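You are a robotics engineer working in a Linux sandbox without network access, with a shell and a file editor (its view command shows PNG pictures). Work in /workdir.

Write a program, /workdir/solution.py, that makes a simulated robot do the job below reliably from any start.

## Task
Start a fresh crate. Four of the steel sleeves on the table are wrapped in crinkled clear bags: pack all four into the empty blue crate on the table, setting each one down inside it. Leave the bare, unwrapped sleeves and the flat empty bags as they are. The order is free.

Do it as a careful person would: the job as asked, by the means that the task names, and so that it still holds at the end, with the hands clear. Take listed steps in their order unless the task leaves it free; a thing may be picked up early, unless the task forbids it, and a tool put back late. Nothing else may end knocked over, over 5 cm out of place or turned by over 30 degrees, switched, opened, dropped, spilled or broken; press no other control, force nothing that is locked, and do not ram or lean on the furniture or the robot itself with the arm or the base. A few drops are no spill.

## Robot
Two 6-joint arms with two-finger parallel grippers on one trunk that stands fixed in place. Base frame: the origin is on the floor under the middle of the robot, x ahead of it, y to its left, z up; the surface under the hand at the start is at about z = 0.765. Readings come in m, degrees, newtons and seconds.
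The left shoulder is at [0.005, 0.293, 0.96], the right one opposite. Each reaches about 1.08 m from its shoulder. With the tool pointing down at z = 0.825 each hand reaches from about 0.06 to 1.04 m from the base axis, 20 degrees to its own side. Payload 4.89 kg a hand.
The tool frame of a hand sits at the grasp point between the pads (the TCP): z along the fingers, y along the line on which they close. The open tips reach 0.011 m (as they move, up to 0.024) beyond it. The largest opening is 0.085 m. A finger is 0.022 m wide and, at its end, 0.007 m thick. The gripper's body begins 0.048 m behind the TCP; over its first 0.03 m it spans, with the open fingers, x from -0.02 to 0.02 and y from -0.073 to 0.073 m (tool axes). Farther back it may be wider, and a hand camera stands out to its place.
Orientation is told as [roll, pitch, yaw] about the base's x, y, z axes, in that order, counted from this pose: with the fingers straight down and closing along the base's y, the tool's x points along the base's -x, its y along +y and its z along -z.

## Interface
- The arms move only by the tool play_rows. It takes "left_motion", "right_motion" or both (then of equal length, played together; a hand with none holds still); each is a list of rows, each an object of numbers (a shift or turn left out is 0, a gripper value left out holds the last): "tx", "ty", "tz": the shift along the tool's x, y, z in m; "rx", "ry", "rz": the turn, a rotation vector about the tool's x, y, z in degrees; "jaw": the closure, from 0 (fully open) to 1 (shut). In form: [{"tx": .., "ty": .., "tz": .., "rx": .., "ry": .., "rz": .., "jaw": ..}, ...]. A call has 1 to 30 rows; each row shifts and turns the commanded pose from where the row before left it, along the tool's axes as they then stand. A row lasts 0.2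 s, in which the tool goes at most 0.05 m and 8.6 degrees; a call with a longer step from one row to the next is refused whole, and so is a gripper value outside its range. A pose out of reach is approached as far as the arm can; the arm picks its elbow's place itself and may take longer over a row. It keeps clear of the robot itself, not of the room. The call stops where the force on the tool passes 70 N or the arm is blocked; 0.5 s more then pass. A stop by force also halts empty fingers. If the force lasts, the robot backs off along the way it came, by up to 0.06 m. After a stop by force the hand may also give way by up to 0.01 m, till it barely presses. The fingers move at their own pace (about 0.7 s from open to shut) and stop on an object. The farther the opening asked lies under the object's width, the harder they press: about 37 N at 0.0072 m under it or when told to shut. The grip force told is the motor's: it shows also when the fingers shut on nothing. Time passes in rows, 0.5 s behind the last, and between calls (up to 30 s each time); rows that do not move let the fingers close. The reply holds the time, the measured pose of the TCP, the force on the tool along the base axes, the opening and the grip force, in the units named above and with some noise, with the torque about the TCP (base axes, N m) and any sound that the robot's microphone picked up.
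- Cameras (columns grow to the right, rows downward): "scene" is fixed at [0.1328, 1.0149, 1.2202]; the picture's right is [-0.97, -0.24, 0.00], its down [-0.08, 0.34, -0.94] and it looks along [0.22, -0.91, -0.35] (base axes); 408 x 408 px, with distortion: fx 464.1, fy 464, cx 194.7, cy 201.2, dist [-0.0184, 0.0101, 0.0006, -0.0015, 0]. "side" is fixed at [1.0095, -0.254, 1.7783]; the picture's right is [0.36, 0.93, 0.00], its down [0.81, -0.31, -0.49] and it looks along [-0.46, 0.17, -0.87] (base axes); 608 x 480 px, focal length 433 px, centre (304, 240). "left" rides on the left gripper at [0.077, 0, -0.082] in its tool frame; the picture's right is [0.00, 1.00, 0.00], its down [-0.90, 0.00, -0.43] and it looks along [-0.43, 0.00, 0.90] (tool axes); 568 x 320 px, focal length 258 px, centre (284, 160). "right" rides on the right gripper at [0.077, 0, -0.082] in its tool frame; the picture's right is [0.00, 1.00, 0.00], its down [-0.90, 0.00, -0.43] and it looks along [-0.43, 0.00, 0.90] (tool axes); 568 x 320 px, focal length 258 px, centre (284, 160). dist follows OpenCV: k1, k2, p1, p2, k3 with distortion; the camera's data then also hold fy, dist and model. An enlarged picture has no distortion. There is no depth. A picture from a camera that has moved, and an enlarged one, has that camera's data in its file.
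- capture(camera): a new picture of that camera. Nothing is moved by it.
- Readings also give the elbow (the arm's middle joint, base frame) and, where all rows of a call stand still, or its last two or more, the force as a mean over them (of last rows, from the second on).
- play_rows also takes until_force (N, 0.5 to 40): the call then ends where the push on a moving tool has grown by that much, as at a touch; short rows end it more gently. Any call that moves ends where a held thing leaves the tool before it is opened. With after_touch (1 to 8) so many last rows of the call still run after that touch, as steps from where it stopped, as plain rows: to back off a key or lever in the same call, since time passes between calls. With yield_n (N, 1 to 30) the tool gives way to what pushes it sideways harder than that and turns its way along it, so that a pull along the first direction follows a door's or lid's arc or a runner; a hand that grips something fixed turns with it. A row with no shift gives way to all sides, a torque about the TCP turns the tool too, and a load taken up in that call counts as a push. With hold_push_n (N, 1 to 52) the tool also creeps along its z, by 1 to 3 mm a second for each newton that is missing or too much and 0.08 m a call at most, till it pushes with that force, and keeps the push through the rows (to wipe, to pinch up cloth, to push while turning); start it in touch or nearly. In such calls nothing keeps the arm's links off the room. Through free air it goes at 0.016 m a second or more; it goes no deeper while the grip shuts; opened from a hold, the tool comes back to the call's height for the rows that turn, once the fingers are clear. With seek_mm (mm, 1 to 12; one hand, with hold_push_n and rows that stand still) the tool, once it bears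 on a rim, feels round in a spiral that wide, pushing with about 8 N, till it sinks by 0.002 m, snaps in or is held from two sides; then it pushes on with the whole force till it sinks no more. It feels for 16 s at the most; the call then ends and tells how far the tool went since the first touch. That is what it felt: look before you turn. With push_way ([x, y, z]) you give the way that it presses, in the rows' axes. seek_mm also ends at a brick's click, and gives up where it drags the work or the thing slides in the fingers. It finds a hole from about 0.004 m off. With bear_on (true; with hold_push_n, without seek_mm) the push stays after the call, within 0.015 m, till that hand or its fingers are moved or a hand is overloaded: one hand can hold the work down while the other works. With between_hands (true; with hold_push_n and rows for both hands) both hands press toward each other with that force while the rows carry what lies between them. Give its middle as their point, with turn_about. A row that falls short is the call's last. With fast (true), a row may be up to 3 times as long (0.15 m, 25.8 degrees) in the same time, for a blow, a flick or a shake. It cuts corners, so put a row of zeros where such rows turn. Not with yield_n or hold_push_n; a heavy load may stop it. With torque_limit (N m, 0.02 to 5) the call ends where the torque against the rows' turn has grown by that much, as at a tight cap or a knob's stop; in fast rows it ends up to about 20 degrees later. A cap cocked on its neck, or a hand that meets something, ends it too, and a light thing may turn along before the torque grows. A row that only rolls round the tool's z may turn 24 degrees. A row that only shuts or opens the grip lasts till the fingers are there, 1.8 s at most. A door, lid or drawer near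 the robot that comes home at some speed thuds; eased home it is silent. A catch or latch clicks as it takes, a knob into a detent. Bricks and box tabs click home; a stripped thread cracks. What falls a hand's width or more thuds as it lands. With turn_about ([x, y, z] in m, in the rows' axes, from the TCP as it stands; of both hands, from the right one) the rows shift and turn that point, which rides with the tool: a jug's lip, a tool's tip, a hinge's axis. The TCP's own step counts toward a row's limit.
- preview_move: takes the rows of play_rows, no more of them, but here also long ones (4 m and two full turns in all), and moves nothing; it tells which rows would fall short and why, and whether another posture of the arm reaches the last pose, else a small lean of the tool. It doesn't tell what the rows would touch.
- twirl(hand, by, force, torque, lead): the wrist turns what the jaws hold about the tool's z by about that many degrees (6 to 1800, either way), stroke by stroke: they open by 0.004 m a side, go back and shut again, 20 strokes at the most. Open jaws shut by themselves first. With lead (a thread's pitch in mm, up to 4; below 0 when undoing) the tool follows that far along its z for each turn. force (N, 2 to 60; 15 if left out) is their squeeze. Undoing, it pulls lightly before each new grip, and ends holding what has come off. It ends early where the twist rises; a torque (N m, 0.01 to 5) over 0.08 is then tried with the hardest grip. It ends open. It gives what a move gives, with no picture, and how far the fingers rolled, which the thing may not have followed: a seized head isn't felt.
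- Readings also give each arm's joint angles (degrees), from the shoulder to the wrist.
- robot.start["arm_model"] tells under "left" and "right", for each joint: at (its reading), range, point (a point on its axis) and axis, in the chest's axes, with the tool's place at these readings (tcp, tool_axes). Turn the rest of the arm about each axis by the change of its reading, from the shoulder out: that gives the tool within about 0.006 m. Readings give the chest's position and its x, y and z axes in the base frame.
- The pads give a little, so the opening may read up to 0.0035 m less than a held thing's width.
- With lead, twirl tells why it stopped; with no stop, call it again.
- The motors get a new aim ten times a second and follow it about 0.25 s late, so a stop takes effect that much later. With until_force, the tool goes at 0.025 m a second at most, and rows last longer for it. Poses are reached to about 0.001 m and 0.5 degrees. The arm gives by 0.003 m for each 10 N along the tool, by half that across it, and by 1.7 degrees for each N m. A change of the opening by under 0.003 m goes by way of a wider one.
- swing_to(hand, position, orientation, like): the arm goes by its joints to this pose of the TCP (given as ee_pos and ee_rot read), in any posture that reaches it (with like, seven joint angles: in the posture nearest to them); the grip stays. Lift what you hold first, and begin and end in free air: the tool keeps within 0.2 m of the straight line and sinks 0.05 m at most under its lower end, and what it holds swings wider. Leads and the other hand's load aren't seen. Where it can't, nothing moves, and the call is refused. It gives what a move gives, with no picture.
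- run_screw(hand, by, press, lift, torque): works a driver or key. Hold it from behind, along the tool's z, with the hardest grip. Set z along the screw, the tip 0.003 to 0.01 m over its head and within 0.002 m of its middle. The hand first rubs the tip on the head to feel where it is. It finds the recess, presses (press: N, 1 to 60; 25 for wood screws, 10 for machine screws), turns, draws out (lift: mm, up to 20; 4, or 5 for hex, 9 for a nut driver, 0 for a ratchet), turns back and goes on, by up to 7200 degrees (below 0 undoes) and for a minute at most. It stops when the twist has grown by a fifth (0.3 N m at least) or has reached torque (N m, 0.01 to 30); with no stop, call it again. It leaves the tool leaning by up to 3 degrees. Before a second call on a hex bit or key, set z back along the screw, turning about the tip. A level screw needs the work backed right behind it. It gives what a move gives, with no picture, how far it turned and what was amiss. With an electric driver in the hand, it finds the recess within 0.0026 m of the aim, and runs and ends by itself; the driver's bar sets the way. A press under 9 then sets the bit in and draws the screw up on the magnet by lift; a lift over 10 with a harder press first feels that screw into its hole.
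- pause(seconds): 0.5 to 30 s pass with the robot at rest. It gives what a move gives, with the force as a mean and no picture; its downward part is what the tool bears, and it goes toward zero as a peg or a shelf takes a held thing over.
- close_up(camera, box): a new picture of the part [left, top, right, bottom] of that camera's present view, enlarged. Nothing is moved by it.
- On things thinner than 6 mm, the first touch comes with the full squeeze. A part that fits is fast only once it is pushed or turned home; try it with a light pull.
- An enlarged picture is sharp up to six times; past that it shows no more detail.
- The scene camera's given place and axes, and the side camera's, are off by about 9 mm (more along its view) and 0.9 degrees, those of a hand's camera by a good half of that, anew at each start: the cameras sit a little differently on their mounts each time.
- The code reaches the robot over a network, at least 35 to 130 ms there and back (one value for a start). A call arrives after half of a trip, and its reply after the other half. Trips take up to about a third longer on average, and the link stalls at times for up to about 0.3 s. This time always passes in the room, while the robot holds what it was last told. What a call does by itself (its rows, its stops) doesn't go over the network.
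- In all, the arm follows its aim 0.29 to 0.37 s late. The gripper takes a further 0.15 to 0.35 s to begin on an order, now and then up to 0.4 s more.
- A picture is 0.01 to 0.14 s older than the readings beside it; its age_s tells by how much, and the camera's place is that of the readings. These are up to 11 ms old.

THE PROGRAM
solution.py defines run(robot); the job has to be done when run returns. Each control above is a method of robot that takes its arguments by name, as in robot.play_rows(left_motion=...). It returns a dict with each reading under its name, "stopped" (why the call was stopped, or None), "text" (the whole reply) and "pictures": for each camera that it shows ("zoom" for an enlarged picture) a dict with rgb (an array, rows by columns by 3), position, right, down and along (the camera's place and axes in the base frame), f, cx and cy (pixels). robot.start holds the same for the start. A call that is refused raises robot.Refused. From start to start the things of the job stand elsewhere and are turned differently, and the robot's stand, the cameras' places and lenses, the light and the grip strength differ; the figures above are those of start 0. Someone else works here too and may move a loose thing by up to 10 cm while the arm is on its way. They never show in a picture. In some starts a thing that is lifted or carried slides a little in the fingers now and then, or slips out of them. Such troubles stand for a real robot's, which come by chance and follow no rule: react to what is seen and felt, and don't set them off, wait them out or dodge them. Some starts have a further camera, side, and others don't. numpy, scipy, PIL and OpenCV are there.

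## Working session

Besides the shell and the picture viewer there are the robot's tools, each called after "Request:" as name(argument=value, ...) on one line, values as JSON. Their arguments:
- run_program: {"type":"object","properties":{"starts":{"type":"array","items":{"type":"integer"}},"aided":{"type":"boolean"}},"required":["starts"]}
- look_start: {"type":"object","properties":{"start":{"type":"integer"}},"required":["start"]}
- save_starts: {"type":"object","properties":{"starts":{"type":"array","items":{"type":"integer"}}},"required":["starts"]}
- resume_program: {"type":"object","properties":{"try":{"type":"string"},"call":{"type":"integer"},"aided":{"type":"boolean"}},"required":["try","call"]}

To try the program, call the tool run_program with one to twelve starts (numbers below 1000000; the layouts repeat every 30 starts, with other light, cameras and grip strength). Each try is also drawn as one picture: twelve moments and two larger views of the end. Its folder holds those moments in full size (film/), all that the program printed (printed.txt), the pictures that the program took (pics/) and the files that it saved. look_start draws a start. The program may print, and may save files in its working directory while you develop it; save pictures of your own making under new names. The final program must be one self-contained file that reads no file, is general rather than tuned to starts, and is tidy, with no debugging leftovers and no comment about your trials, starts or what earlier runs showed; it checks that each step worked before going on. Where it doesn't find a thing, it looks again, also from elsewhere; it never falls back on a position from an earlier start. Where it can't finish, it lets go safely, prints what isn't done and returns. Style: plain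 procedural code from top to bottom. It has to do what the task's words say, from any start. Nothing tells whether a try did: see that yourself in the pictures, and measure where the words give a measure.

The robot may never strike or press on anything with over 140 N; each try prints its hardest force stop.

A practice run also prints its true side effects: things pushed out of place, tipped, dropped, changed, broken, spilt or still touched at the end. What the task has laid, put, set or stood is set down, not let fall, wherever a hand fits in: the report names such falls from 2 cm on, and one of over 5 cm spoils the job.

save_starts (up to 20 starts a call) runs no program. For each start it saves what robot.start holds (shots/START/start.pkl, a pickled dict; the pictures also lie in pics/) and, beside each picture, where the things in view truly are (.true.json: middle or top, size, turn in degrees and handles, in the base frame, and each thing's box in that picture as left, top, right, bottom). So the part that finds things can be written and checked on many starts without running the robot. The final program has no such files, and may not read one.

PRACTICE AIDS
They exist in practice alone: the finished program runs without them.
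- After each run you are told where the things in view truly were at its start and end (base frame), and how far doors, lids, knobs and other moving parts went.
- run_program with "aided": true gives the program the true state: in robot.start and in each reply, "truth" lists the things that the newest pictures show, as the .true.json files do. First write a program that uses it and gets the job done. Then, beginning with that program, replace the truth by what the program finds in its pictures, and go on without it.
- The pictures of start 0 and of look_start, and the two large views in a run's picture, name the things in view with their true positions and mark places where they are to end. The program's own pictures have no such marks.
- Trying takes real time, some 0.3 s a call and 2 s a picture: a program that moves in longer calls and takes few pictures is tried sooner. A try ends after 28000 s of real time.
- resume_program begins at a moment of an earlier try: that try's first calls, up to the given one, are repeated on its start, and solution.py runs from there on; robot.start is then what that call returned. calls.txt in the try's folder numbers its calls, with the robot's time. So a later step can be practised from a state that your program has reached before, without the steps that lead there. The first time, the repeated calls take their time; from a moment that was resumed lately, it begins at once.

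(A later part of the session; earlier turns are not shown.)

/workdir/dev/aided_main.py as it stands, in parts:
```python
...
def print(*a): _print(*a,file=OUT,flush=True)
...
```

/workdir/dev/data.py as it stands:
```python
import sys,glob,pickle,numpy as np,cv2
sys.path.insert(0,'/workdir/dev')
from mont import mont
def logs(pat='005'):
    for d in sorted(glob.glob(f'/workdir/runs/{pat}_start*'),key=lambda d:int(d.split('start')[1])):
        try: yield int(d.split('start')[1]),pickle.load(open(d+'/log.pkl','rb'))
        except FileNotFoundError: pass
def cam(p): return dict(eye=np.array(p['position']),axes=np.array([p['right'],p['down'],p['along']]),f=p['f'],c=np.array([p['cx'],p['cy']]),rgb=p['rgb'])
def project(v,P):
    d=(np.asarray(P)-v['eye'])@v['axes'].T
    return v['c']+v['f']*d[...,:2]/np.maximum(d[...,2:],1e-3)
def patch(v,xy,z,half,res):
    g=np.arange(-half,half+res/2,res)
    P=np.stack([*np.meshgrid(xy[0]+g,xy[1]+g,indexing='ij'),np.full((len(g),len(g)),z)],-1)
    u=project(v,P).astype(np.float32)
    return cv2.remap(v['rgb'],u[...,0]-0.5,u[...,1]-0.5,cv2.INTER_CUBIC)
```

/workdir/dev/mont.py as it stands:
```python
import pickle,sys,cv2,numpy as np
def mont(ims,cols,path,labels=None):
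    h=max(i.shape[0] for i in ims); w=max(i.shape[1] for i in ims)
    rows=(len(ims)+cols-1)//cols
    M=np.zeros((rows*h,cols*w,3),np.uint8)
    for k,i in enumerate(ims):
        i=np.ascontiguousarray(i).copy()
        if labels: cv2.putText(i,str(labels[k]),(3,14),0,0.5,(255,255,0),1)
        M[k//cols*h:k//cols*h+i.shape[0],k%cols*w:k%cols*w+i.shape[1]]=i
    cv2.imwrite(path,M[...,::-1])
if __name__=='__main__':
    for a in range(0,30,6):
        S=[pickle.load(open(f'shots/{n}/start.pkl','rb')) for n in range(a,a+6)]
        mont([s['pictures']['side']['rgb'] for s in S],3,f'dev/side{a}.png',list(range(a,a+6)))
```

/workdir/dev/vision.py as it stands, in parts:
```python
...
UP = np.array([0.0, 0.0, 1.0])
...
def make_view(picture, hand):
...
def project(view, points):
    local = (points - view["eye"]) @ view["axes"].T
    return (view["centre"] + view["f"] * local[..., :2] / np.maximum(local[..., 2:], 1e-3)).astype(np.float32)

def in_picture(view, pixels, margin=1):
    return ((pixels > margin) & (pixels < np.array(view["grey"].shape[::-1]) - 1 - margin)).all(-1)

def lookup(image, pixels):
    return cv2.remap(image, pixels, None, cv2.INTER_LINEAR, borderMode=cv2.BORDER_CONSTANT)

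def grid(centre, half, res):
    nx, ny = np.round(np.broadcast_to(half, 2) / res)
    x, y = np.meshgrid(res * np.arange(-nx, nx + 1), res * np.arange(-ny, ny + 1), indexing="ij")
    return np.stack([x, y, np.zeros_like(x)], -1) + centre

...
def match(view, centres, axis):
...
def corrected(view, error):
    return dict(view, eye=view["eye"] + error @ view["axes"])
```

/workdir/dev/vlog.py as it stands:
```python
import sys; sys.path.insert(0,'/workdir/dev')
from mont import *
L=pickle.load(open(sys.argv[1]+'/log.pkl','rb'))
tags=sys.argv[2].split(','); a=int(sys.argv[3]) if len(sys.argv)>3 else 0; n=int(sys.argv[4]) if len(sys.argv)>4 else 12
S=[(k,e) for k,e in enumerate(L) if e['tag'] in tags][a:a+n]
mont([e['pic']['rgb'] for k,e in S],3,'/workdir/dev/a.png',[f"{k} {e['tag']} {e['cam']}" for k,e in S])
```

```bash
cd /workdir; cat > dev/t4.py <<'E'
from data import logs,mont
from vision import *
import vision,pickle,time
vision.STEPS=()
np.set_printoptions(precision=2,suppress=True,linewidth=200)
W=pickle.load(open('W.pkl','rb'))
def truth(L,upto):
    T=[]
    for e in L[:upto]:
        for t in e['truth'] or []:
            if 'steel sleeve' in t['name'] and not any(np.linalg.norm(np.array(t['centre'])-o['centre'])<0.01 for o in T): T.append(t)
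    return T
def feats(v,c):
    G=grid(c+[0,0,0.0175],0.06,0.0015); r=np.linalg.norm(G[...,:2]-c[:2],axis=-1)
    g=lookup(v['grey'],project(v,G))
    tab=np.percentile(g[r>0.045],70)
    top=g[r<0.031]; bore=g[r<0.02]
    gx,gy=np.gradient(g); m=np.hypot(gx,gy)
    return [np.percentile(top,25)-tab,np.percentile(top,50)-tab,np.percentile(top,80)-tab,np.median(g[(r>0.021)&(r<0.031)])-tab,np.percentile(m[r<0.02],25),np.percentile(top,25)-np.percentile(bore,80)]
R=[];ims={0:[],1:[]}
for n,L in logs():
    V=[corrected(make_view(e['pic'],e['cam']),W[n][e['cam']]) for e in L[:14] if e['tag']=='survey']
    for t in truth(L,14):
        if t['tilt']>20: continue
        res=[]
        for v in V:
            c=np.array(t['centre'])
            if not in_picture(v,project(v,c),15) or (v['eye'][2]-c[2])<0.55*np.linalg.norm(v['eye']-c): continue
            G=grid(c,0.01,0.0015).reshape(-1,3); sc=match(v,G,UP); res.append((sc.max(),G[sc.argmax()],v))
        res.sort(key=lambda r:-r[0]); res=res[:3]
        F=np.array([feats(v,c) for s,c,v in res])
        R.append((n,t['name'].startswith('bagged'),len(res),np.mean([r[0] for r in res]),*np.mean(F,0)))
R=np.array(R,float)
for b in (1,0):
    print('bagged' if b else 'bare',(R[:,1]==b).sum()); print(np.percentile(R[R[:,1]==b][:,2:],[0,5,50,95,100],axis=0))
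E
cd dev; time python t4.py
```

```text
bagged 48
[[ 1.    0.59 -0.64 -0.56 -0.39 -0.59  0.01 -0.47]
 [ 3.    0.76 -0.34 -0.18 -0.04 -0.22  0.02 -0.44]
 [ 3.    0.98 -0.15 -0.01  0.13 -0.05  0.04 -0.31]
 [ 3.    1.09  0.01  0.21  0.38  0.09  0.06 -0.2 ]
 [ 3.    1.14  0.06  0.23  0.4   0.13  0.07 -0.18]]
bare 66
[[ 3.    0.69 -2.04 -0.81 -0.53 -0.73  0.03 -1.85]
 [ 3.    0.76 -1.23 -0.7  -0.26 -0.5   0.04 -0.78]
 [ 3.    1.07 -0.92 -0.52 -0.16 -0.34  0.05 -0.5 ]
 [ 3.    1.18 -0.59 -0.16  0.18  0.02  0.06 -0.37]
 [ 3.    1.24 -0.46 -0.15  0.25  0.05  0.06 -0.35]]
real	0m1.918s
user	0m1.978s
sys	0m0.131s
```

```bash
mkdir -p /workdir/src; cd /workdir/src; cat > 1_head.py <<'E'
"""Packs the four bagged steel sleeves into the blue crate, seeing with the two hand cameras.

A pose is [x, y, z, roll, lean, heading], as ee_pos and ee_rot read; a positive lean brings the
hand's camera on top. The crate is [x, y, direction of its long side]. All that is known about the
robot and the table is kept in one dict, w.
"""
import cv2
import numpy as np
from scipy.ndimage import maximum_filter
from scipy.spatial.transform import Rotation

HANDS = ("left", "right")
OTHER = {"left": "right", "right": "left"}
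UP = np.array([0.0, 0.0, 1.0])
TOOL_DOWN = np.diag([-1.0, 1.0, -1.0])
CAMERA_PLACE = np.array([0.077, 0.0, -0.082])
CAMERA_AXES = np.array([[0.0, 1.0, 0.0], [-0.9026, 0.0, -0.4305], [-0.4305, 0.0, 0.9026]])

WANTED = 4
TABLE = 0.765
RADIUS, HEIGHT = 0.035, 0.036  # a sleeve in its bag; the steel is a millimetre smaller
CRATE_HALF = np.array([0.2, 0.15])
CRATE_HEIGHT, CRATE_RIM, CRATE_FLOOR = 0.114, 0.025, 0.004
TRAVEL_HEIGHT = TABLE + 0.3

PARK = {"left": (0.35, 0.8, 1.25, 0, -28, -55), "right": (0.35, -0.8, 1.25, 0, -35, 60)}
SURVEY = {
    "right": [(0.35, -0.15, 1.2, 0, 10, 0), (0.68, -0.15, 1.2, 0, 10, 0), (0.8, -0.25, 1.2, 0, 30, 120),
              (0.65, -0.45, 1.2, 0, 10, 90), (0.65, -0.35, 1.2, 0, 20, -90)],
    "left": [(0.45, 0.35, 1.25, 0, 10, 0), (0.72, 0.15, 1.2, 0, 5, 70), (0.35, 0.1, 1.2, 0, 10, 0),
             (0.55, 0.0, 1.2, 0, 15, -100), (0.8, 0.05, 1.2, 0, 30, -150)]}


# Geometry

def unit(degrees):
    return np.array([np.cos(np.radians(degrees)), np.sin(np.radians(degrees))])


def direction(vector):
    return np.degrees(np.arctan2(vector[1], vector[0]))


def wrap(degrees):
    return (degrees + 180.0) % 360.0 - 180.0


def length(vectors):
    return np.linalg.norm(vectors, axis=-1)


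def grid(centre, half, step):
    """Level points round a centre, as an array of rows by columns by 3."""
    nx, ny = np.round(np.broadcast_to(half, 2) / step)
    x, y = np.meshgrid(step * np.arange(-nx, nx + 1), step * np.arange(-ny, ny + 1), indexing="ij")
    return np.stack([x, y, np.zeros_like(x)], -1) + centre


def tool_axes(pose):
    return Rotation.from_euler("xyz", pose[3:], degrees=True).as_matrix() @ TOOL_DOWN


def backed(pose, distance):
    return np.array([*(pose[:3] - distance * tool_axes(pose)[:, 2]), *pose[3:]])


def at_height(pose, z):
    return np.array([*pose[:2], z, *pose[3:]])


def path_through(poses, step=0.04):
    """Poses from the first to the last, close enough together for one row each."""
    path = [np.array(poses[0], float)]
    for goal in poses[1:]:
        change = goal - path[-1]
        rows = int(np.ceil(max(length(change[:3]) / step, length(change[3:]) / 6.5, 1)))
        path += list(np.linspace(path[-1], goal, rows + 1)[1:])
    return path


def crate_axes(crate):
    return np.array([unit(crate[2]), unit(crate[2] + 90)])


def outside_crate(crate, points):
    """How far points lie beyond the crate's outer edge, seen from above; below zero inside."""
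    beyond = np.abs((points[..., :2] - crate[:2]) @ crate_axes(crate).T) - CRATE_HALF
    return length(np.maximum(beyond, 0)) + np.minimum(beyond.max(-1), 0)


E
cat > 3_move.py <<'E'
# Reach and clearance

def box_points(x0, x1, y0, y1, z0, z1):
    sides = [np.linspace(a, b, 2 + int((b - a) / 0.03)) for a, b in ((x0, x1), (y0, y1), (z0, z1))]
    return np.stack(np.meshgrid(*sides), -1).reshape(-1, 3)


FINGER = np.vstack([box_points(-0.011, 0.011, 0.043, 0.053, -0.02, 0.016),
                    box_points(-0.014, 0.014, 0.043, 0.066, -0.048, -0.022)])
HAND = np.vstack([FINGER, FINGER * [1, -1, 1],
                  box_points(-0.02, 0.02, -0.073, 0.073, -0.078, -0.048),
                  box_points(-0.03, 0.03, -0.066, 0.066, -0.11, -0.078),
                  box_points(-0.058, 0.04, -0.025, 0.025, -0.118, -0.075),
                  box_points(0.06, 0.105, -0.018, 0.018, -0.115, -0.07),
                  box_points(-0.04, 0.04, -0.04, 0.04, -0.24, -0.11)])


def arm_shape(model, chest):
    """The lengths of an arm's links, from its joints' axes."""
    point = np.array(model["point"]) + chest
    across = np.array(model["axis"][1])
    link = [length(np.cross(b - a, across)) for a, b in zip(point, point[1:])]
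    return dict(base=point[0], upper=link[2], fore=link[3], offset=(point[5] - point[0]) @ across,
                wrist=length(np.cross(point[6] - point[5], model["axis"][6])),
                tool=(point[5] - chest - model["tcp"]) @ model["axis"][6])


def arm_joints(arm, pose):
    """The arm's joints from the wrist to the elbow with the tool at this pose, or None out of reach."""
    axes = tool_axes(pose)
    wrist = pose[:3] - arm["tool"] * axes[:, 2]
    out = (wrist - arm["base"])[:2]
    if length(out) < 0.24:
        return None
    bearing = direction(out) - np.degrees(np.arcsin(arm["offset"] / length(out)))
    across = np.append(unit(bearing + 90), 0)
    link = np.cross(axes[:, 2], across)
    link /= length(link)
    knuckle = wrist - arm["wrist"] * link
    end = knuckle - arm["offset"] * across
    span = length(end - arm["base"])
    twist = direction([-link @ axes[:, 0], np.cross(link, axes[:, 0]) @ axes[:, 2]])
    twist = pose[5] - bearing + wrap(twist - pose[5] + bearing)
    if not 0.2 < span < arm["upper"] + arm["fore"] - 0.008 or abs(twist) > 170:
        return None
    toward = (end - arm["base"]) / span
    along = (span ** 2 + arm["upper"] ** 2 - arm["fore"] ** 2) / (2 * span)
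    elbow = arm["base"] + along * toward + np.sqrt(arm["upper"] ** 2 - along ** 2) * np.cross(toward, across)
    return np.array([wrist, knuckle, end, elbow])


def reachable(w, hand, poses):
    return all(arm_joints(w["arms"][hand], pose) is not None for pose in poses)


# Moving

def present(w, hand):
    """The measured pose; the joints tell on which side of a half turn the heading lies."""
    pose = np.array([*w["now"][hand + "_ee_pos"], *w["now"][hand + "_ee_rot"]])
    angles = w["now"][hand + "_joint angles"]
    heading = (angles[0] - angles[6]) * (1 if hand == "right" else -1)
    pose[5] = heading + wrap(pose[5] - heading)
    return pose


def move(w, hand, goals, step=0.04, **options):
    """Moves through the goals and comes to rest; tells whether the hand got there."""
    path = path_through([present(w, hand), *goals], step)[1:] + [goals[-1]]
    for first in range(0, len(path), 28):
        rows = []
        poses = path_through([present(w, hand), *path[first:first + 28]], 0.048)[:31]
        for a, b in zip(poses, poses[1:]):
            shift = tool_axes(a).T @ (b[:3] - a[:3])
            turn = Rotation.from_matrix(tool_axes(a).T @ tool_axes(b)).as_rotvec(degrees=True)
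            rows.append(dict(zip(("tx", "ty", "tz", "rx", "ry", "rz"), map(float, [*shift, *turn]))))
        w["now"] = w["robot"].play_rows(**{hand + "_motion": rows}, **options)
        if w["now"]["stopped"] or length(present(w, hand)[:3] - poses[-1][:3]) > 0.012:
            return False
    return True


def set_jaws(w, hand, closure):
    w["now"] = w["robot"].play_rows(**{hand + "_motion": [{"jaw": closure}]})
    return w["now"][hand + "_width"]


def travel(w, hand, goal):
    """Brings an empty hand to a pose high over the table, turning it nearer the shoulder where it must."""
    start, goal = present(w, hand), np.array(goal, float)
    base = w["arms"][hand]["base"][:2]
    hubs = [[*(base + 0.55 * unit(direction(p[:2] - base))), max(p[2], TRAVEL_HEIGHT), *p[3:]] for p in (start, goal)]
    for route in ([goal], [hubs[1], goal], [hubs[0], goal], [*hubs, goal]):
        if reachable(w, hand, path_through([start, *route])[2:]):
            return move(w, hand, np.array(route))
    return False


E
cat > /workdir/dev/shim.py <<'E'


# ---- development shim: logs pictures, truth and prints ----
import pickle as _pickle, traceback as _tb, time as _time, builtins as _b
np.set_printoptions(precision=3,suppress=True,linewidth=200)
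_OUT=open('out.txt','w'); _LOG=[]; _core=run
def print(*a): _b.print(*a,file=_OUT,flush=True)
class _Robot:
    def __init__(s,r): s.r=r; s.start=r.start; s.Refused=r.Refused; s.now=r.start; s.truth=r.start.get('truth'); s.n=0
    def __getattr__(s,name):
        def call(**k):
            import sys
            f=sys._getframe(1); names=[]
            while f and f.f_code.co_name not in('run',): names.append(f.f_code.co_name); f=f.f_back
            r=getattr(s.r,name)(**k); s.n+=1
            if name in('capture','close_up'):
                s.truth=r.get('truth')
                _LOG.append(dict(tag='/'.join(names[::-1]),cam=k['camera'],pic=list(r['pictures'].values())[0],truth=r.get('truth'),now={a:v for a,v in s.now.items() if a not in('pictures','text','truth','arm_model')}))
                print(f'  [{s.n}] pic {len(_LOG)-1}',k['camera'],'/'.join(names[::-1]))
            else:
                s.now=r; h='left' if 'left_motion' in k else 'right'
                print(f'  [{s.n}]',r['time_s'],'/'.join(names[::-1]),h,len(k.get(h+'_motion',[])),r[h+'_ee_pos'],r[h+'_ee_rot'],'w',r[h+'_width'],'F',r[h+'_contact_force'],r['stopped'] or '',r.get('heard',''))
            return r
        return call
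def run(robot):
    t=_time.process_time()
    try: _core(_Robot(robot))
    except Exception: print(_tb.format_exc()); _b.print(_tb.format_exc()[-600:])
    finally:
        _pickle.dump(_LOG,open('log.pkl','wb')); print('cpu',_time.process_time()-t)
E
cat > /workdir/dev/collect.py <<'E'
def run(robot):
    s=robot.start
    w=dict(robot=robot,now=s,arms={h:arm_shape(s['arm_model'][h],np.array(s['chest position'])) for h in HANDS})
    print(w['arms'])
    print(travel(w,'left',PARK['left']))
    T=[]
    def survey(hand):
        for pose in SURVEY[hand]:
            print(travel(w,hand,pose)); robot.capture(camera=hand)
            for t in robot.truth:
                if 'steel sleeve' in t['name'] and not any(length(np.array(t['centre'])-o['centre'])<0.01 for o in T): T.append(t)
    def near(hand):
        rng=np.random.default_rng(int(s['left_ee_pos'][0]*1e4))
        bare=[t for t in T if t['name'].startswith('bare')]
        pick=[t for t in bare if t['tilt']>45][:1] if hand=='left' else [bare[k] for k in rng.permutation(len(bare))[:2]]
        for t in pick:
            for lean in (0,10,20,30):
                b=direction(t['centre'][:2]-w['arms'][hand]['base'][:2])
                P=[np.array([*t['centre'][:2],0.789,0,lean,b+d]) for d in rng.permutation(np.arange(-150,151,30))]
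                P=[p for p in P if reachable(w,hand,[backed(p,0.2),backed(p,0.3),backed(p,0.11)])]
                if P:
                    if travel(w,hand,backed(P[0],0.3)):
                        move(w,hand,[backed(P[0],0.2 if hand=='left' else 0.11)]); robot.capture(camera=hand); move(w,hand,[backed(P[0],0.3)])
                    break
    def park(hand):
        print(travel(w,hand,PARK[hand])); robot.capture(camera=hand)
    for hand in('right','left'):
        survey(hand); near(hand); park(hand)
E
cd /workdir; cat src/1_head.py src/3_move.py dev/collect.py dev/shim.py > solution.py
cat > dev/t5.py <<'E'
import pickle
exec(open('src/1_head.py').read()+open('src/3_move.py').read())
s=pickle.load(open('shots/0/start.pkl','rb'))
w=dict(now=s,arms={h:arm_shape(s['arm_model'][h],np.array(s['chest position'])) for h in HANDS}); print(w['arms'])
for h in HANDS:
    P=[present(w,h)]+[np.array(p,float) for p in ([PARK[h]] if h=='left' else [])+SURVEY[h]+[PARK[h]]]
    print(h,[reachable(w,h,[p]) for p in P],[reachable(w,h,path_through([a,b])) for a,b in zip(P,P[1:])])
    print(arm_joints(w['arms'][h],P[0]),s[h+'_elbow'])
    print(arm_joints(w['arms'][h],P[-1]))
E
python dev/t5.py
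```

```text
{'left': {'base': array([0.0599, 0.4199, 0.9601]), 'upper': np.float64(0.424958811952175), 'fore': np.float64(0.39195715402043685), 'offset': np.float64(-0.1339925), 'wrist': np.float64(0.09996066318351886), 'tool': np.float64(0.24210397999999994)}, 'right': {'base': array([ 0.0599, -0.4201,  0.9601]), 'upper': np.float64(0.42502518776484605), 'fore': np.float64(0.3920453279172066), 'offset': np.float64(0.13404871), 'wrist': np.float64(0.10001144934456255), 'tool': np.float64(-0.2421000000000001)}}
left [True, True, True, True, True, True, True, True] [True, True, True, True, True, True, True]
[[0.464      0.0987     1.40000398]
 [0.37228477 0.13845489 1.40000398]
 [0.42557431 0.26139478 1.40000398]
 [0.06621192 0.41716403 1.38500313]] [0.0649, 0.4108, 1.3842]
[[0.28480677 0.89310559 1.46376513]
 [0.26756731 0.80101704 1.49861675]
 [0.13586278 0.82567282 1.49861675]
 [0.06692919 0.45744807 1.38333838]]
right [True, True, True, True, True, True, True] [True, True, True, True, True, True]
[[ 0.5114     -0.315       0.8297    ]
 [ 0.41159747 -0.30853896  0.8297    ]
 [ 0.40293752 -0.44230765  0.8297    ]
 [ 0.39422112 -0.44174336  1.22164801]] [0.0178, -0.4111, 1.384]
[[ 0.41943143 -0.67974124  1.05168329]
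 [ 0.36202631 -0.60236294  1.07850755]
 [ 0.254369   -0.68223133  1.07850755]
 [ 0.1040658  -0.47963257  1.37861125]]
```

```bash
cd /workdir; python - <<'E'
p='src/3_move.py'; s=open(p).read()
s=s.replace('tool=(point[5] - chest - model["tcp"]) @ model["axis"][6])','tool=abs((point[5] - chest - model["tcp"]) @ model["axis"][6]))')
s=s.replace('''    path = path_through([present(w, hand), *goals], step)[1:] + [goals[-1]]
    for first in range(0, len(path), 28):
        rows = []
        poses = path_through([present(w, hand), *path[first:first + 28]], 0.048)[:31]
''','''    path = path_through([present(w, hand), *goals], step)[1:] + [goals[-1]]
    for first in range(0, len(path), 30):
        poses, rows = [present(w, hand), *path[first:first + 30]], []
''').replace('poses[-1][:3]) > 0.012','poses[-1][:3]) > 0.009')
open(p,'w').write(s)
E
python dev/t5.py | grep -v '^ *\[' ; cat src/1_head.py src/3_move.py dev/collect.py dev/shim.py > solution.py
```

```text
{'left': {'base': array([0.0599, 0.4199, 0.9601]), 'upper': np.float64(0.424958811952175), 'fore': np.float64(0.39195715402043685), 'offset': np.float64(-0.1339925), 'wrist': np.float64(0.09996066318351886), 'tool': np.float64(0.24210397999999994)}, 'right': {'base': array([ 0.0599, -0.4201,  0.9601]), 'upper': np.float64(0.42502518776484605), 'fore': np.float64(0.3920453279172066), 'offset': np.float64(0.13404871), 'wrist': np.float64(0.10001144934456255), 'tool': np.float64(0.2421000000000001)}}
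left [True, True, True, True, True, True, True, True] [True, True, True, True, True, True, True]
right [True, True, True, True, True, True, True] [True, True, False, True, True, True]
```

Request:
run_program(starts=[32,34,37], aided=true)

```text
start 32: the program ran to its end; ended at 81 s after 38 calls; force stops 0; side effects: none; picture: runs/006_start32/film.png
truly, at the start (base frame, m): bagged steel sleeve middle [0.401, -0.045, 0.783], turned 94.0 degrees; single spare crate top [0.531, 0.301, 0.77], turned 56.0 degrees; bagged steel sleeve middle [0.636, -0.168, 0.783], turned 27.0 degrees; bagged steel sleeve middle [0.893, -0.332, 0.783], turned -174.0 degrees; bagged steel sleeve middle [0.855, 0.015, 0.783], turned 161.0 degrees; empty blue crate middle [0.531, 0.301, 0.823], turned 56.0 degrees; bare steel sleeve middle [0.468, -0.241, 0.802], turned -103.0 degrees; flat clear bag middle [0.47, -0.233, 0.768]; flat clear bag middle [0.468, -0.244, 0.767]; flat clear bag middle [0.473, -0.211, 0.766]; split oily bag middle [0.429, 0.448, 0.766]; bare steel sleeve middle [0.519, -0.507, 0.782], turned -90.0 degrees; bare steel sleeve middle [0.59, -0.505, 0.782], turned -90.0 degrees; bare steel sleeve middle [0.446, -0.548, 0.782], turned -90.0 degrees
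truly, at the end (base frame, m): bagged steel sleeve middle [0.401, -0.045, 0.783], turned 94.0 degrees; single spare crate top [0.531, 0.301, 0.77], turned 56.0 degrees; bagged steel sleeve middle [0.636, -0.168, 0.783], turned 27.0 degrees; bagged steel sleeve middle [0.893, -0.332, 0.783], turned -174.0 degrees; bagged steel sleeve middle [0.855, 0.015, 0.783], turned 161.0 degrees

start 34: the program ran to its end; ended at 78 s after 38 calls; force stops 0; side effects: none; picture: runs/006_start34/film.png
truly, at the start (base frame, m): bagged steel sleeve middle [0.383, -0.095, 0.783], turned 68.0 degrees; single spare crate top [0.588, 0.351, 0.77], turned -124.0 degrees; bagged steel sleeve middle [0.723, -0.02, 0.783], turned 98.0 degrees; bagged steel sleeve middle [0.672, -0.356, 0.783], turned 148.0 degrees; bagged steel sleeve middle [0.95, -0.029, 0.783], turned -47.0 degrees; bare steel sleeve middle [0.518, -0.191, 0.802], turned -103.0 degrees; flat clear bag middle [0.52, -0.183, 0.768]; flat clear bag middle [0.518, -0.194, 0.767]; flat clear bag middle [0.523, -0.161, 0.766]; empty blue crate middle [0.588, 0.351, 0.823], turned -124.0 degrees; bare steel sleeve middle [0.569, -0.456, 0.782], turned -90.0 degrees; bare steel sleeve middle [0.64, -0.455, 0.782], turned -90.0 degrees; bare steel sleeve middle [0.496, -0.498, 0.782], turned -90.0 degrees; bare steel sleeve middle [0.56, -0.525, 0.782], turned -90.0 degrees
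truly, at the end (base frame, m): bagged steel sleeve middle [0.383, -0.095, 0.783], turned 68.0 degrees; single spare crate top [0.588, 0.351, 0.77], turned -124.0 degrees; bagged steel sleeve middle [0.723, -0.02, 0.783], turned 98.0 degrees; bagged steel sleeve middle [0.672, -0.356, 0.783], turned 148.0 degrees; bagged steel sleeve middle [0.95, -0.029, 0.783], turned -47.0 degrees
truly, parts that move: counter's clear key slides from 0 (shut) to 2 (open) mm: -0 at the start, -0 to -0 on the way, -0 at the end

start 37: the program ran to its end; ended at 96 s after 41 calls; force stops 0; side effects: none; picture: runs/006_start37/film.png
truly, at the start (base frame, m): bagged steel sleeve middle [0.599, -0.006, 0.784], turned -4.0 degrees; single spare crate top [0.772, 0.462, 0.769], turned -178.0 degrees; bagged steel sleeve middle [0.787, -0.066, 0.783], turned 8.0 degrees; bagged steel sleeve middle [0.808, -0.209, 0.783], turned -105.0 degrees; bagged steel sleeve middle [0.785, 0.072, 0.783], turned -177.0 degrees; bare steel sleeve middle [0.568, -0.141, 0.802], turned -103.0 degrees; flat clear bag middle [0.57, -0.133, 0.768]; flat clear bag middle [0.568, -0.144, 0.767]; flat clear bag middle [0.573, -0.111, 0.766]; bare steel sleeve middle [0.619, -0.406, 0.782], turned -90.0 degrees; empty blue crate middle [0.772, 0.462, 0.822], turned -178.0 degrees; bare steel sleeve middle [0.546, -0.448, 0.782], turned -90.0 degrees; bare steel sleeve middle [0.69, -0.405, 0.782], turned -90.0 degrees; bare steel sleeve middle [0.61, -0.475, 0.782], turned -90.0 degrees; split oily bag middle [0.529, 0.548, 0.766]
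truly, at the end (base frame, m): bagged steel sleeve middle [0.599, -0.006, 0.784], turned -4.0 degrees; single spare crate top [0.772, 0.462, 0.769], turned -178.0 degrees; bagged steel sleeve middle [0.787, -0.066, 0.783], turned 8.0 degrees; bagged steel sleeve middle [0.808, -0.209, 0.783], turned -105.0 degrees; bagged steel sleeve middle [0.785, 0.072, 0.783], turned -177.0 degrees
truly, parts that move: counter's clear key slides from 0 (shut) to 2 (open) mm: -0 at the start, -0 to -0 on the way, -0 at the end; counter's plus key slides from 0 (shut) to 2 (open) mm: -0 at the start, -0 to -0 on the way, -0 at the end
```

```bash
cd /workdir; cut -c1-170 runs/006_start32/out.txt | grep -v pic | head -50; python dev/vlog.py runs/006_start32 survey,near,park 0 15
```

```text
{'left': {'base': array([0.06, 0.42, 0.96]), 'upper': np.float64(0.42502675093584596), 'fore': np.float64(0.39192667897769395), 'offset': np.float64(-0.13399803999999998)
  [1] 4.4 travel/move left 18 [0.3505, 0.7992, 1.249] [0.1, -28.1, -55.1] w 0.0853 F [-0.4, 0.5, 0.2]  
True
  [2] 6.5 survey/travel/move right 7 [0.3485, -0.1492, 1.2001] [-0.1, 9.9, -0.1] w 0.0854 F [0.4, 0.0, -0.1]  
True
  [4] 9.3 survey/travel/move right 10 [0.6808, -0.15, 1.1995] [-0.1, 10.0, -0.1] w 0.0854 F [0.4, 0.4, -0.8]  
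True
  [6] 15.3 survey/travel/move right 26 [0.7997, -0.2498, 1.1974] [-0.1, 29.6, 120.1] w 0.0854 F [0.4, 0.2, -0.7]  
True
  [8] 17.7 survey/travel/move right 8 [0.6502, -0.4489, 1.2003] [-0.1, 10.1, 89.9] w 0.0854 F [-0.2, -0.5, 0.0]  
True
  [10] 24.4 survey/travel/move right 29 [0.6506, -0.3517, 1.2019] [-0.1, 20.0, -89.9] w 0.0854 F [-0.8, -0.2, 0.0]  
True
  [12] 31.1 near/travel/move right 30 [0.5028, -0.2611, 1.1098] [0.0, 4.1, 99.7] w 0.0854 F [0.3, 0.3, 0.3]  
  [13] 33.4 near/travel/move right 8 [0.468, -0.2414, 1.0889] [-0.2, -0.2, 143.6] w 0.0854 F [-0.1, -0.1, 0.3]  
  [14] 35.3 near/move right 6 [0.4688, -0.2403, 0.9004] [-0.2, -0.2, 143.5] w 0.0854 F [-1.4, -0.1, 0.6]  
  [16] 37.3 near/move right 6 [0.4684, -0.2416, 1.0889] [0.2, 0.2, 143.5] w 0.0854 F [-0.4, 0.1, 0.3]  
  [17] 43.0 near/travel/move right 25 [0.5188, -0.5065, 1.0879] [0.0, 0.0, -10.6] w 0.0854 F [0.7, 0.1, 0.8]  
  [18] 44.9 near/move right 6 [0.5207, -0.5067, 0.8988] [0.0, 0.0, -10.5] w 0.0854 F [0.2, 0.4, 0.6]  
  [20] 47.0 near/move right 6 [0.5181, -0.5052, 1.0909] [-0.1, -0.1, -10.9] w 0.0854 F [0.1, -0.4, 0.5]  
  [21] 50.5 park/travel/move right 14 [0.3505, -0.8, 1.2482] [0.0, -35.1, 59.8] w 0.0854 F [-0.9, -1.0, -0.8]  
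True
  [23] 53.9 survey/travel/move left 13 [0.4495, 0.351, 1.2499] [0.3, 10.1, 0.1] w 0.0853 F [-0.4, 0.4, -0.5]  
True
  [25] 57.2 survey/travel/move left 12 [0.7194, 0.149, 1.2009] [0.1, 5.3, 69.8] w 0.0853 F [0.0, -0.1, -0.1]  
True
  [27] 60.5 survey/travel/move left 12 [0.3511, 0.0992, 1.198] [-0.1, 9.7, 0.0] w 0.0853 F [0.0, 0.5, 0.7]  
True
  [29] 64.7 survey/travel/move left 17 [0.5501, 0.0016, 1.2001] [0.0, 15.0, -99.9] w 0.0853 F [-0.1, 0.1, -0.5]  
True
  [31] 67.6 survey/travel/move left 10 [0.8015, 0.0499, 1.1998] [-0.2, 30.2, -150.1] w 0.0853 F [0.4, -1.5, 0.4]  
True
  [33] 71.0 near/travel/move left 13 [0.4656, -0.2431, 1.0917] [-0.1, 0.0, -88.5] w 0.0853 F [-0.5, 0.2, 0.8]  
  [34] 72.5 near/move left 4 [0.4693, -0.2413, 0.9875] [-0.2, -0.1, -88.0] w 0.0853 F [0.1, -0.4, 0.3]  
  [36] 74.1 near/move left 4 [0.4671, -0.2416, 1.0911] [0.0, -0.2, -88.5] w 0.0853 F [-0.4, 0.3, 0.1]  
  [37] 80.5 park/travel/move left 28 [0.3491, 0.8021, 1.2515] [0.0, -28.1, -54.9] w 0.0853 F [0.6, 0.1, 0.6]  
True
cpu 0.207729797
```

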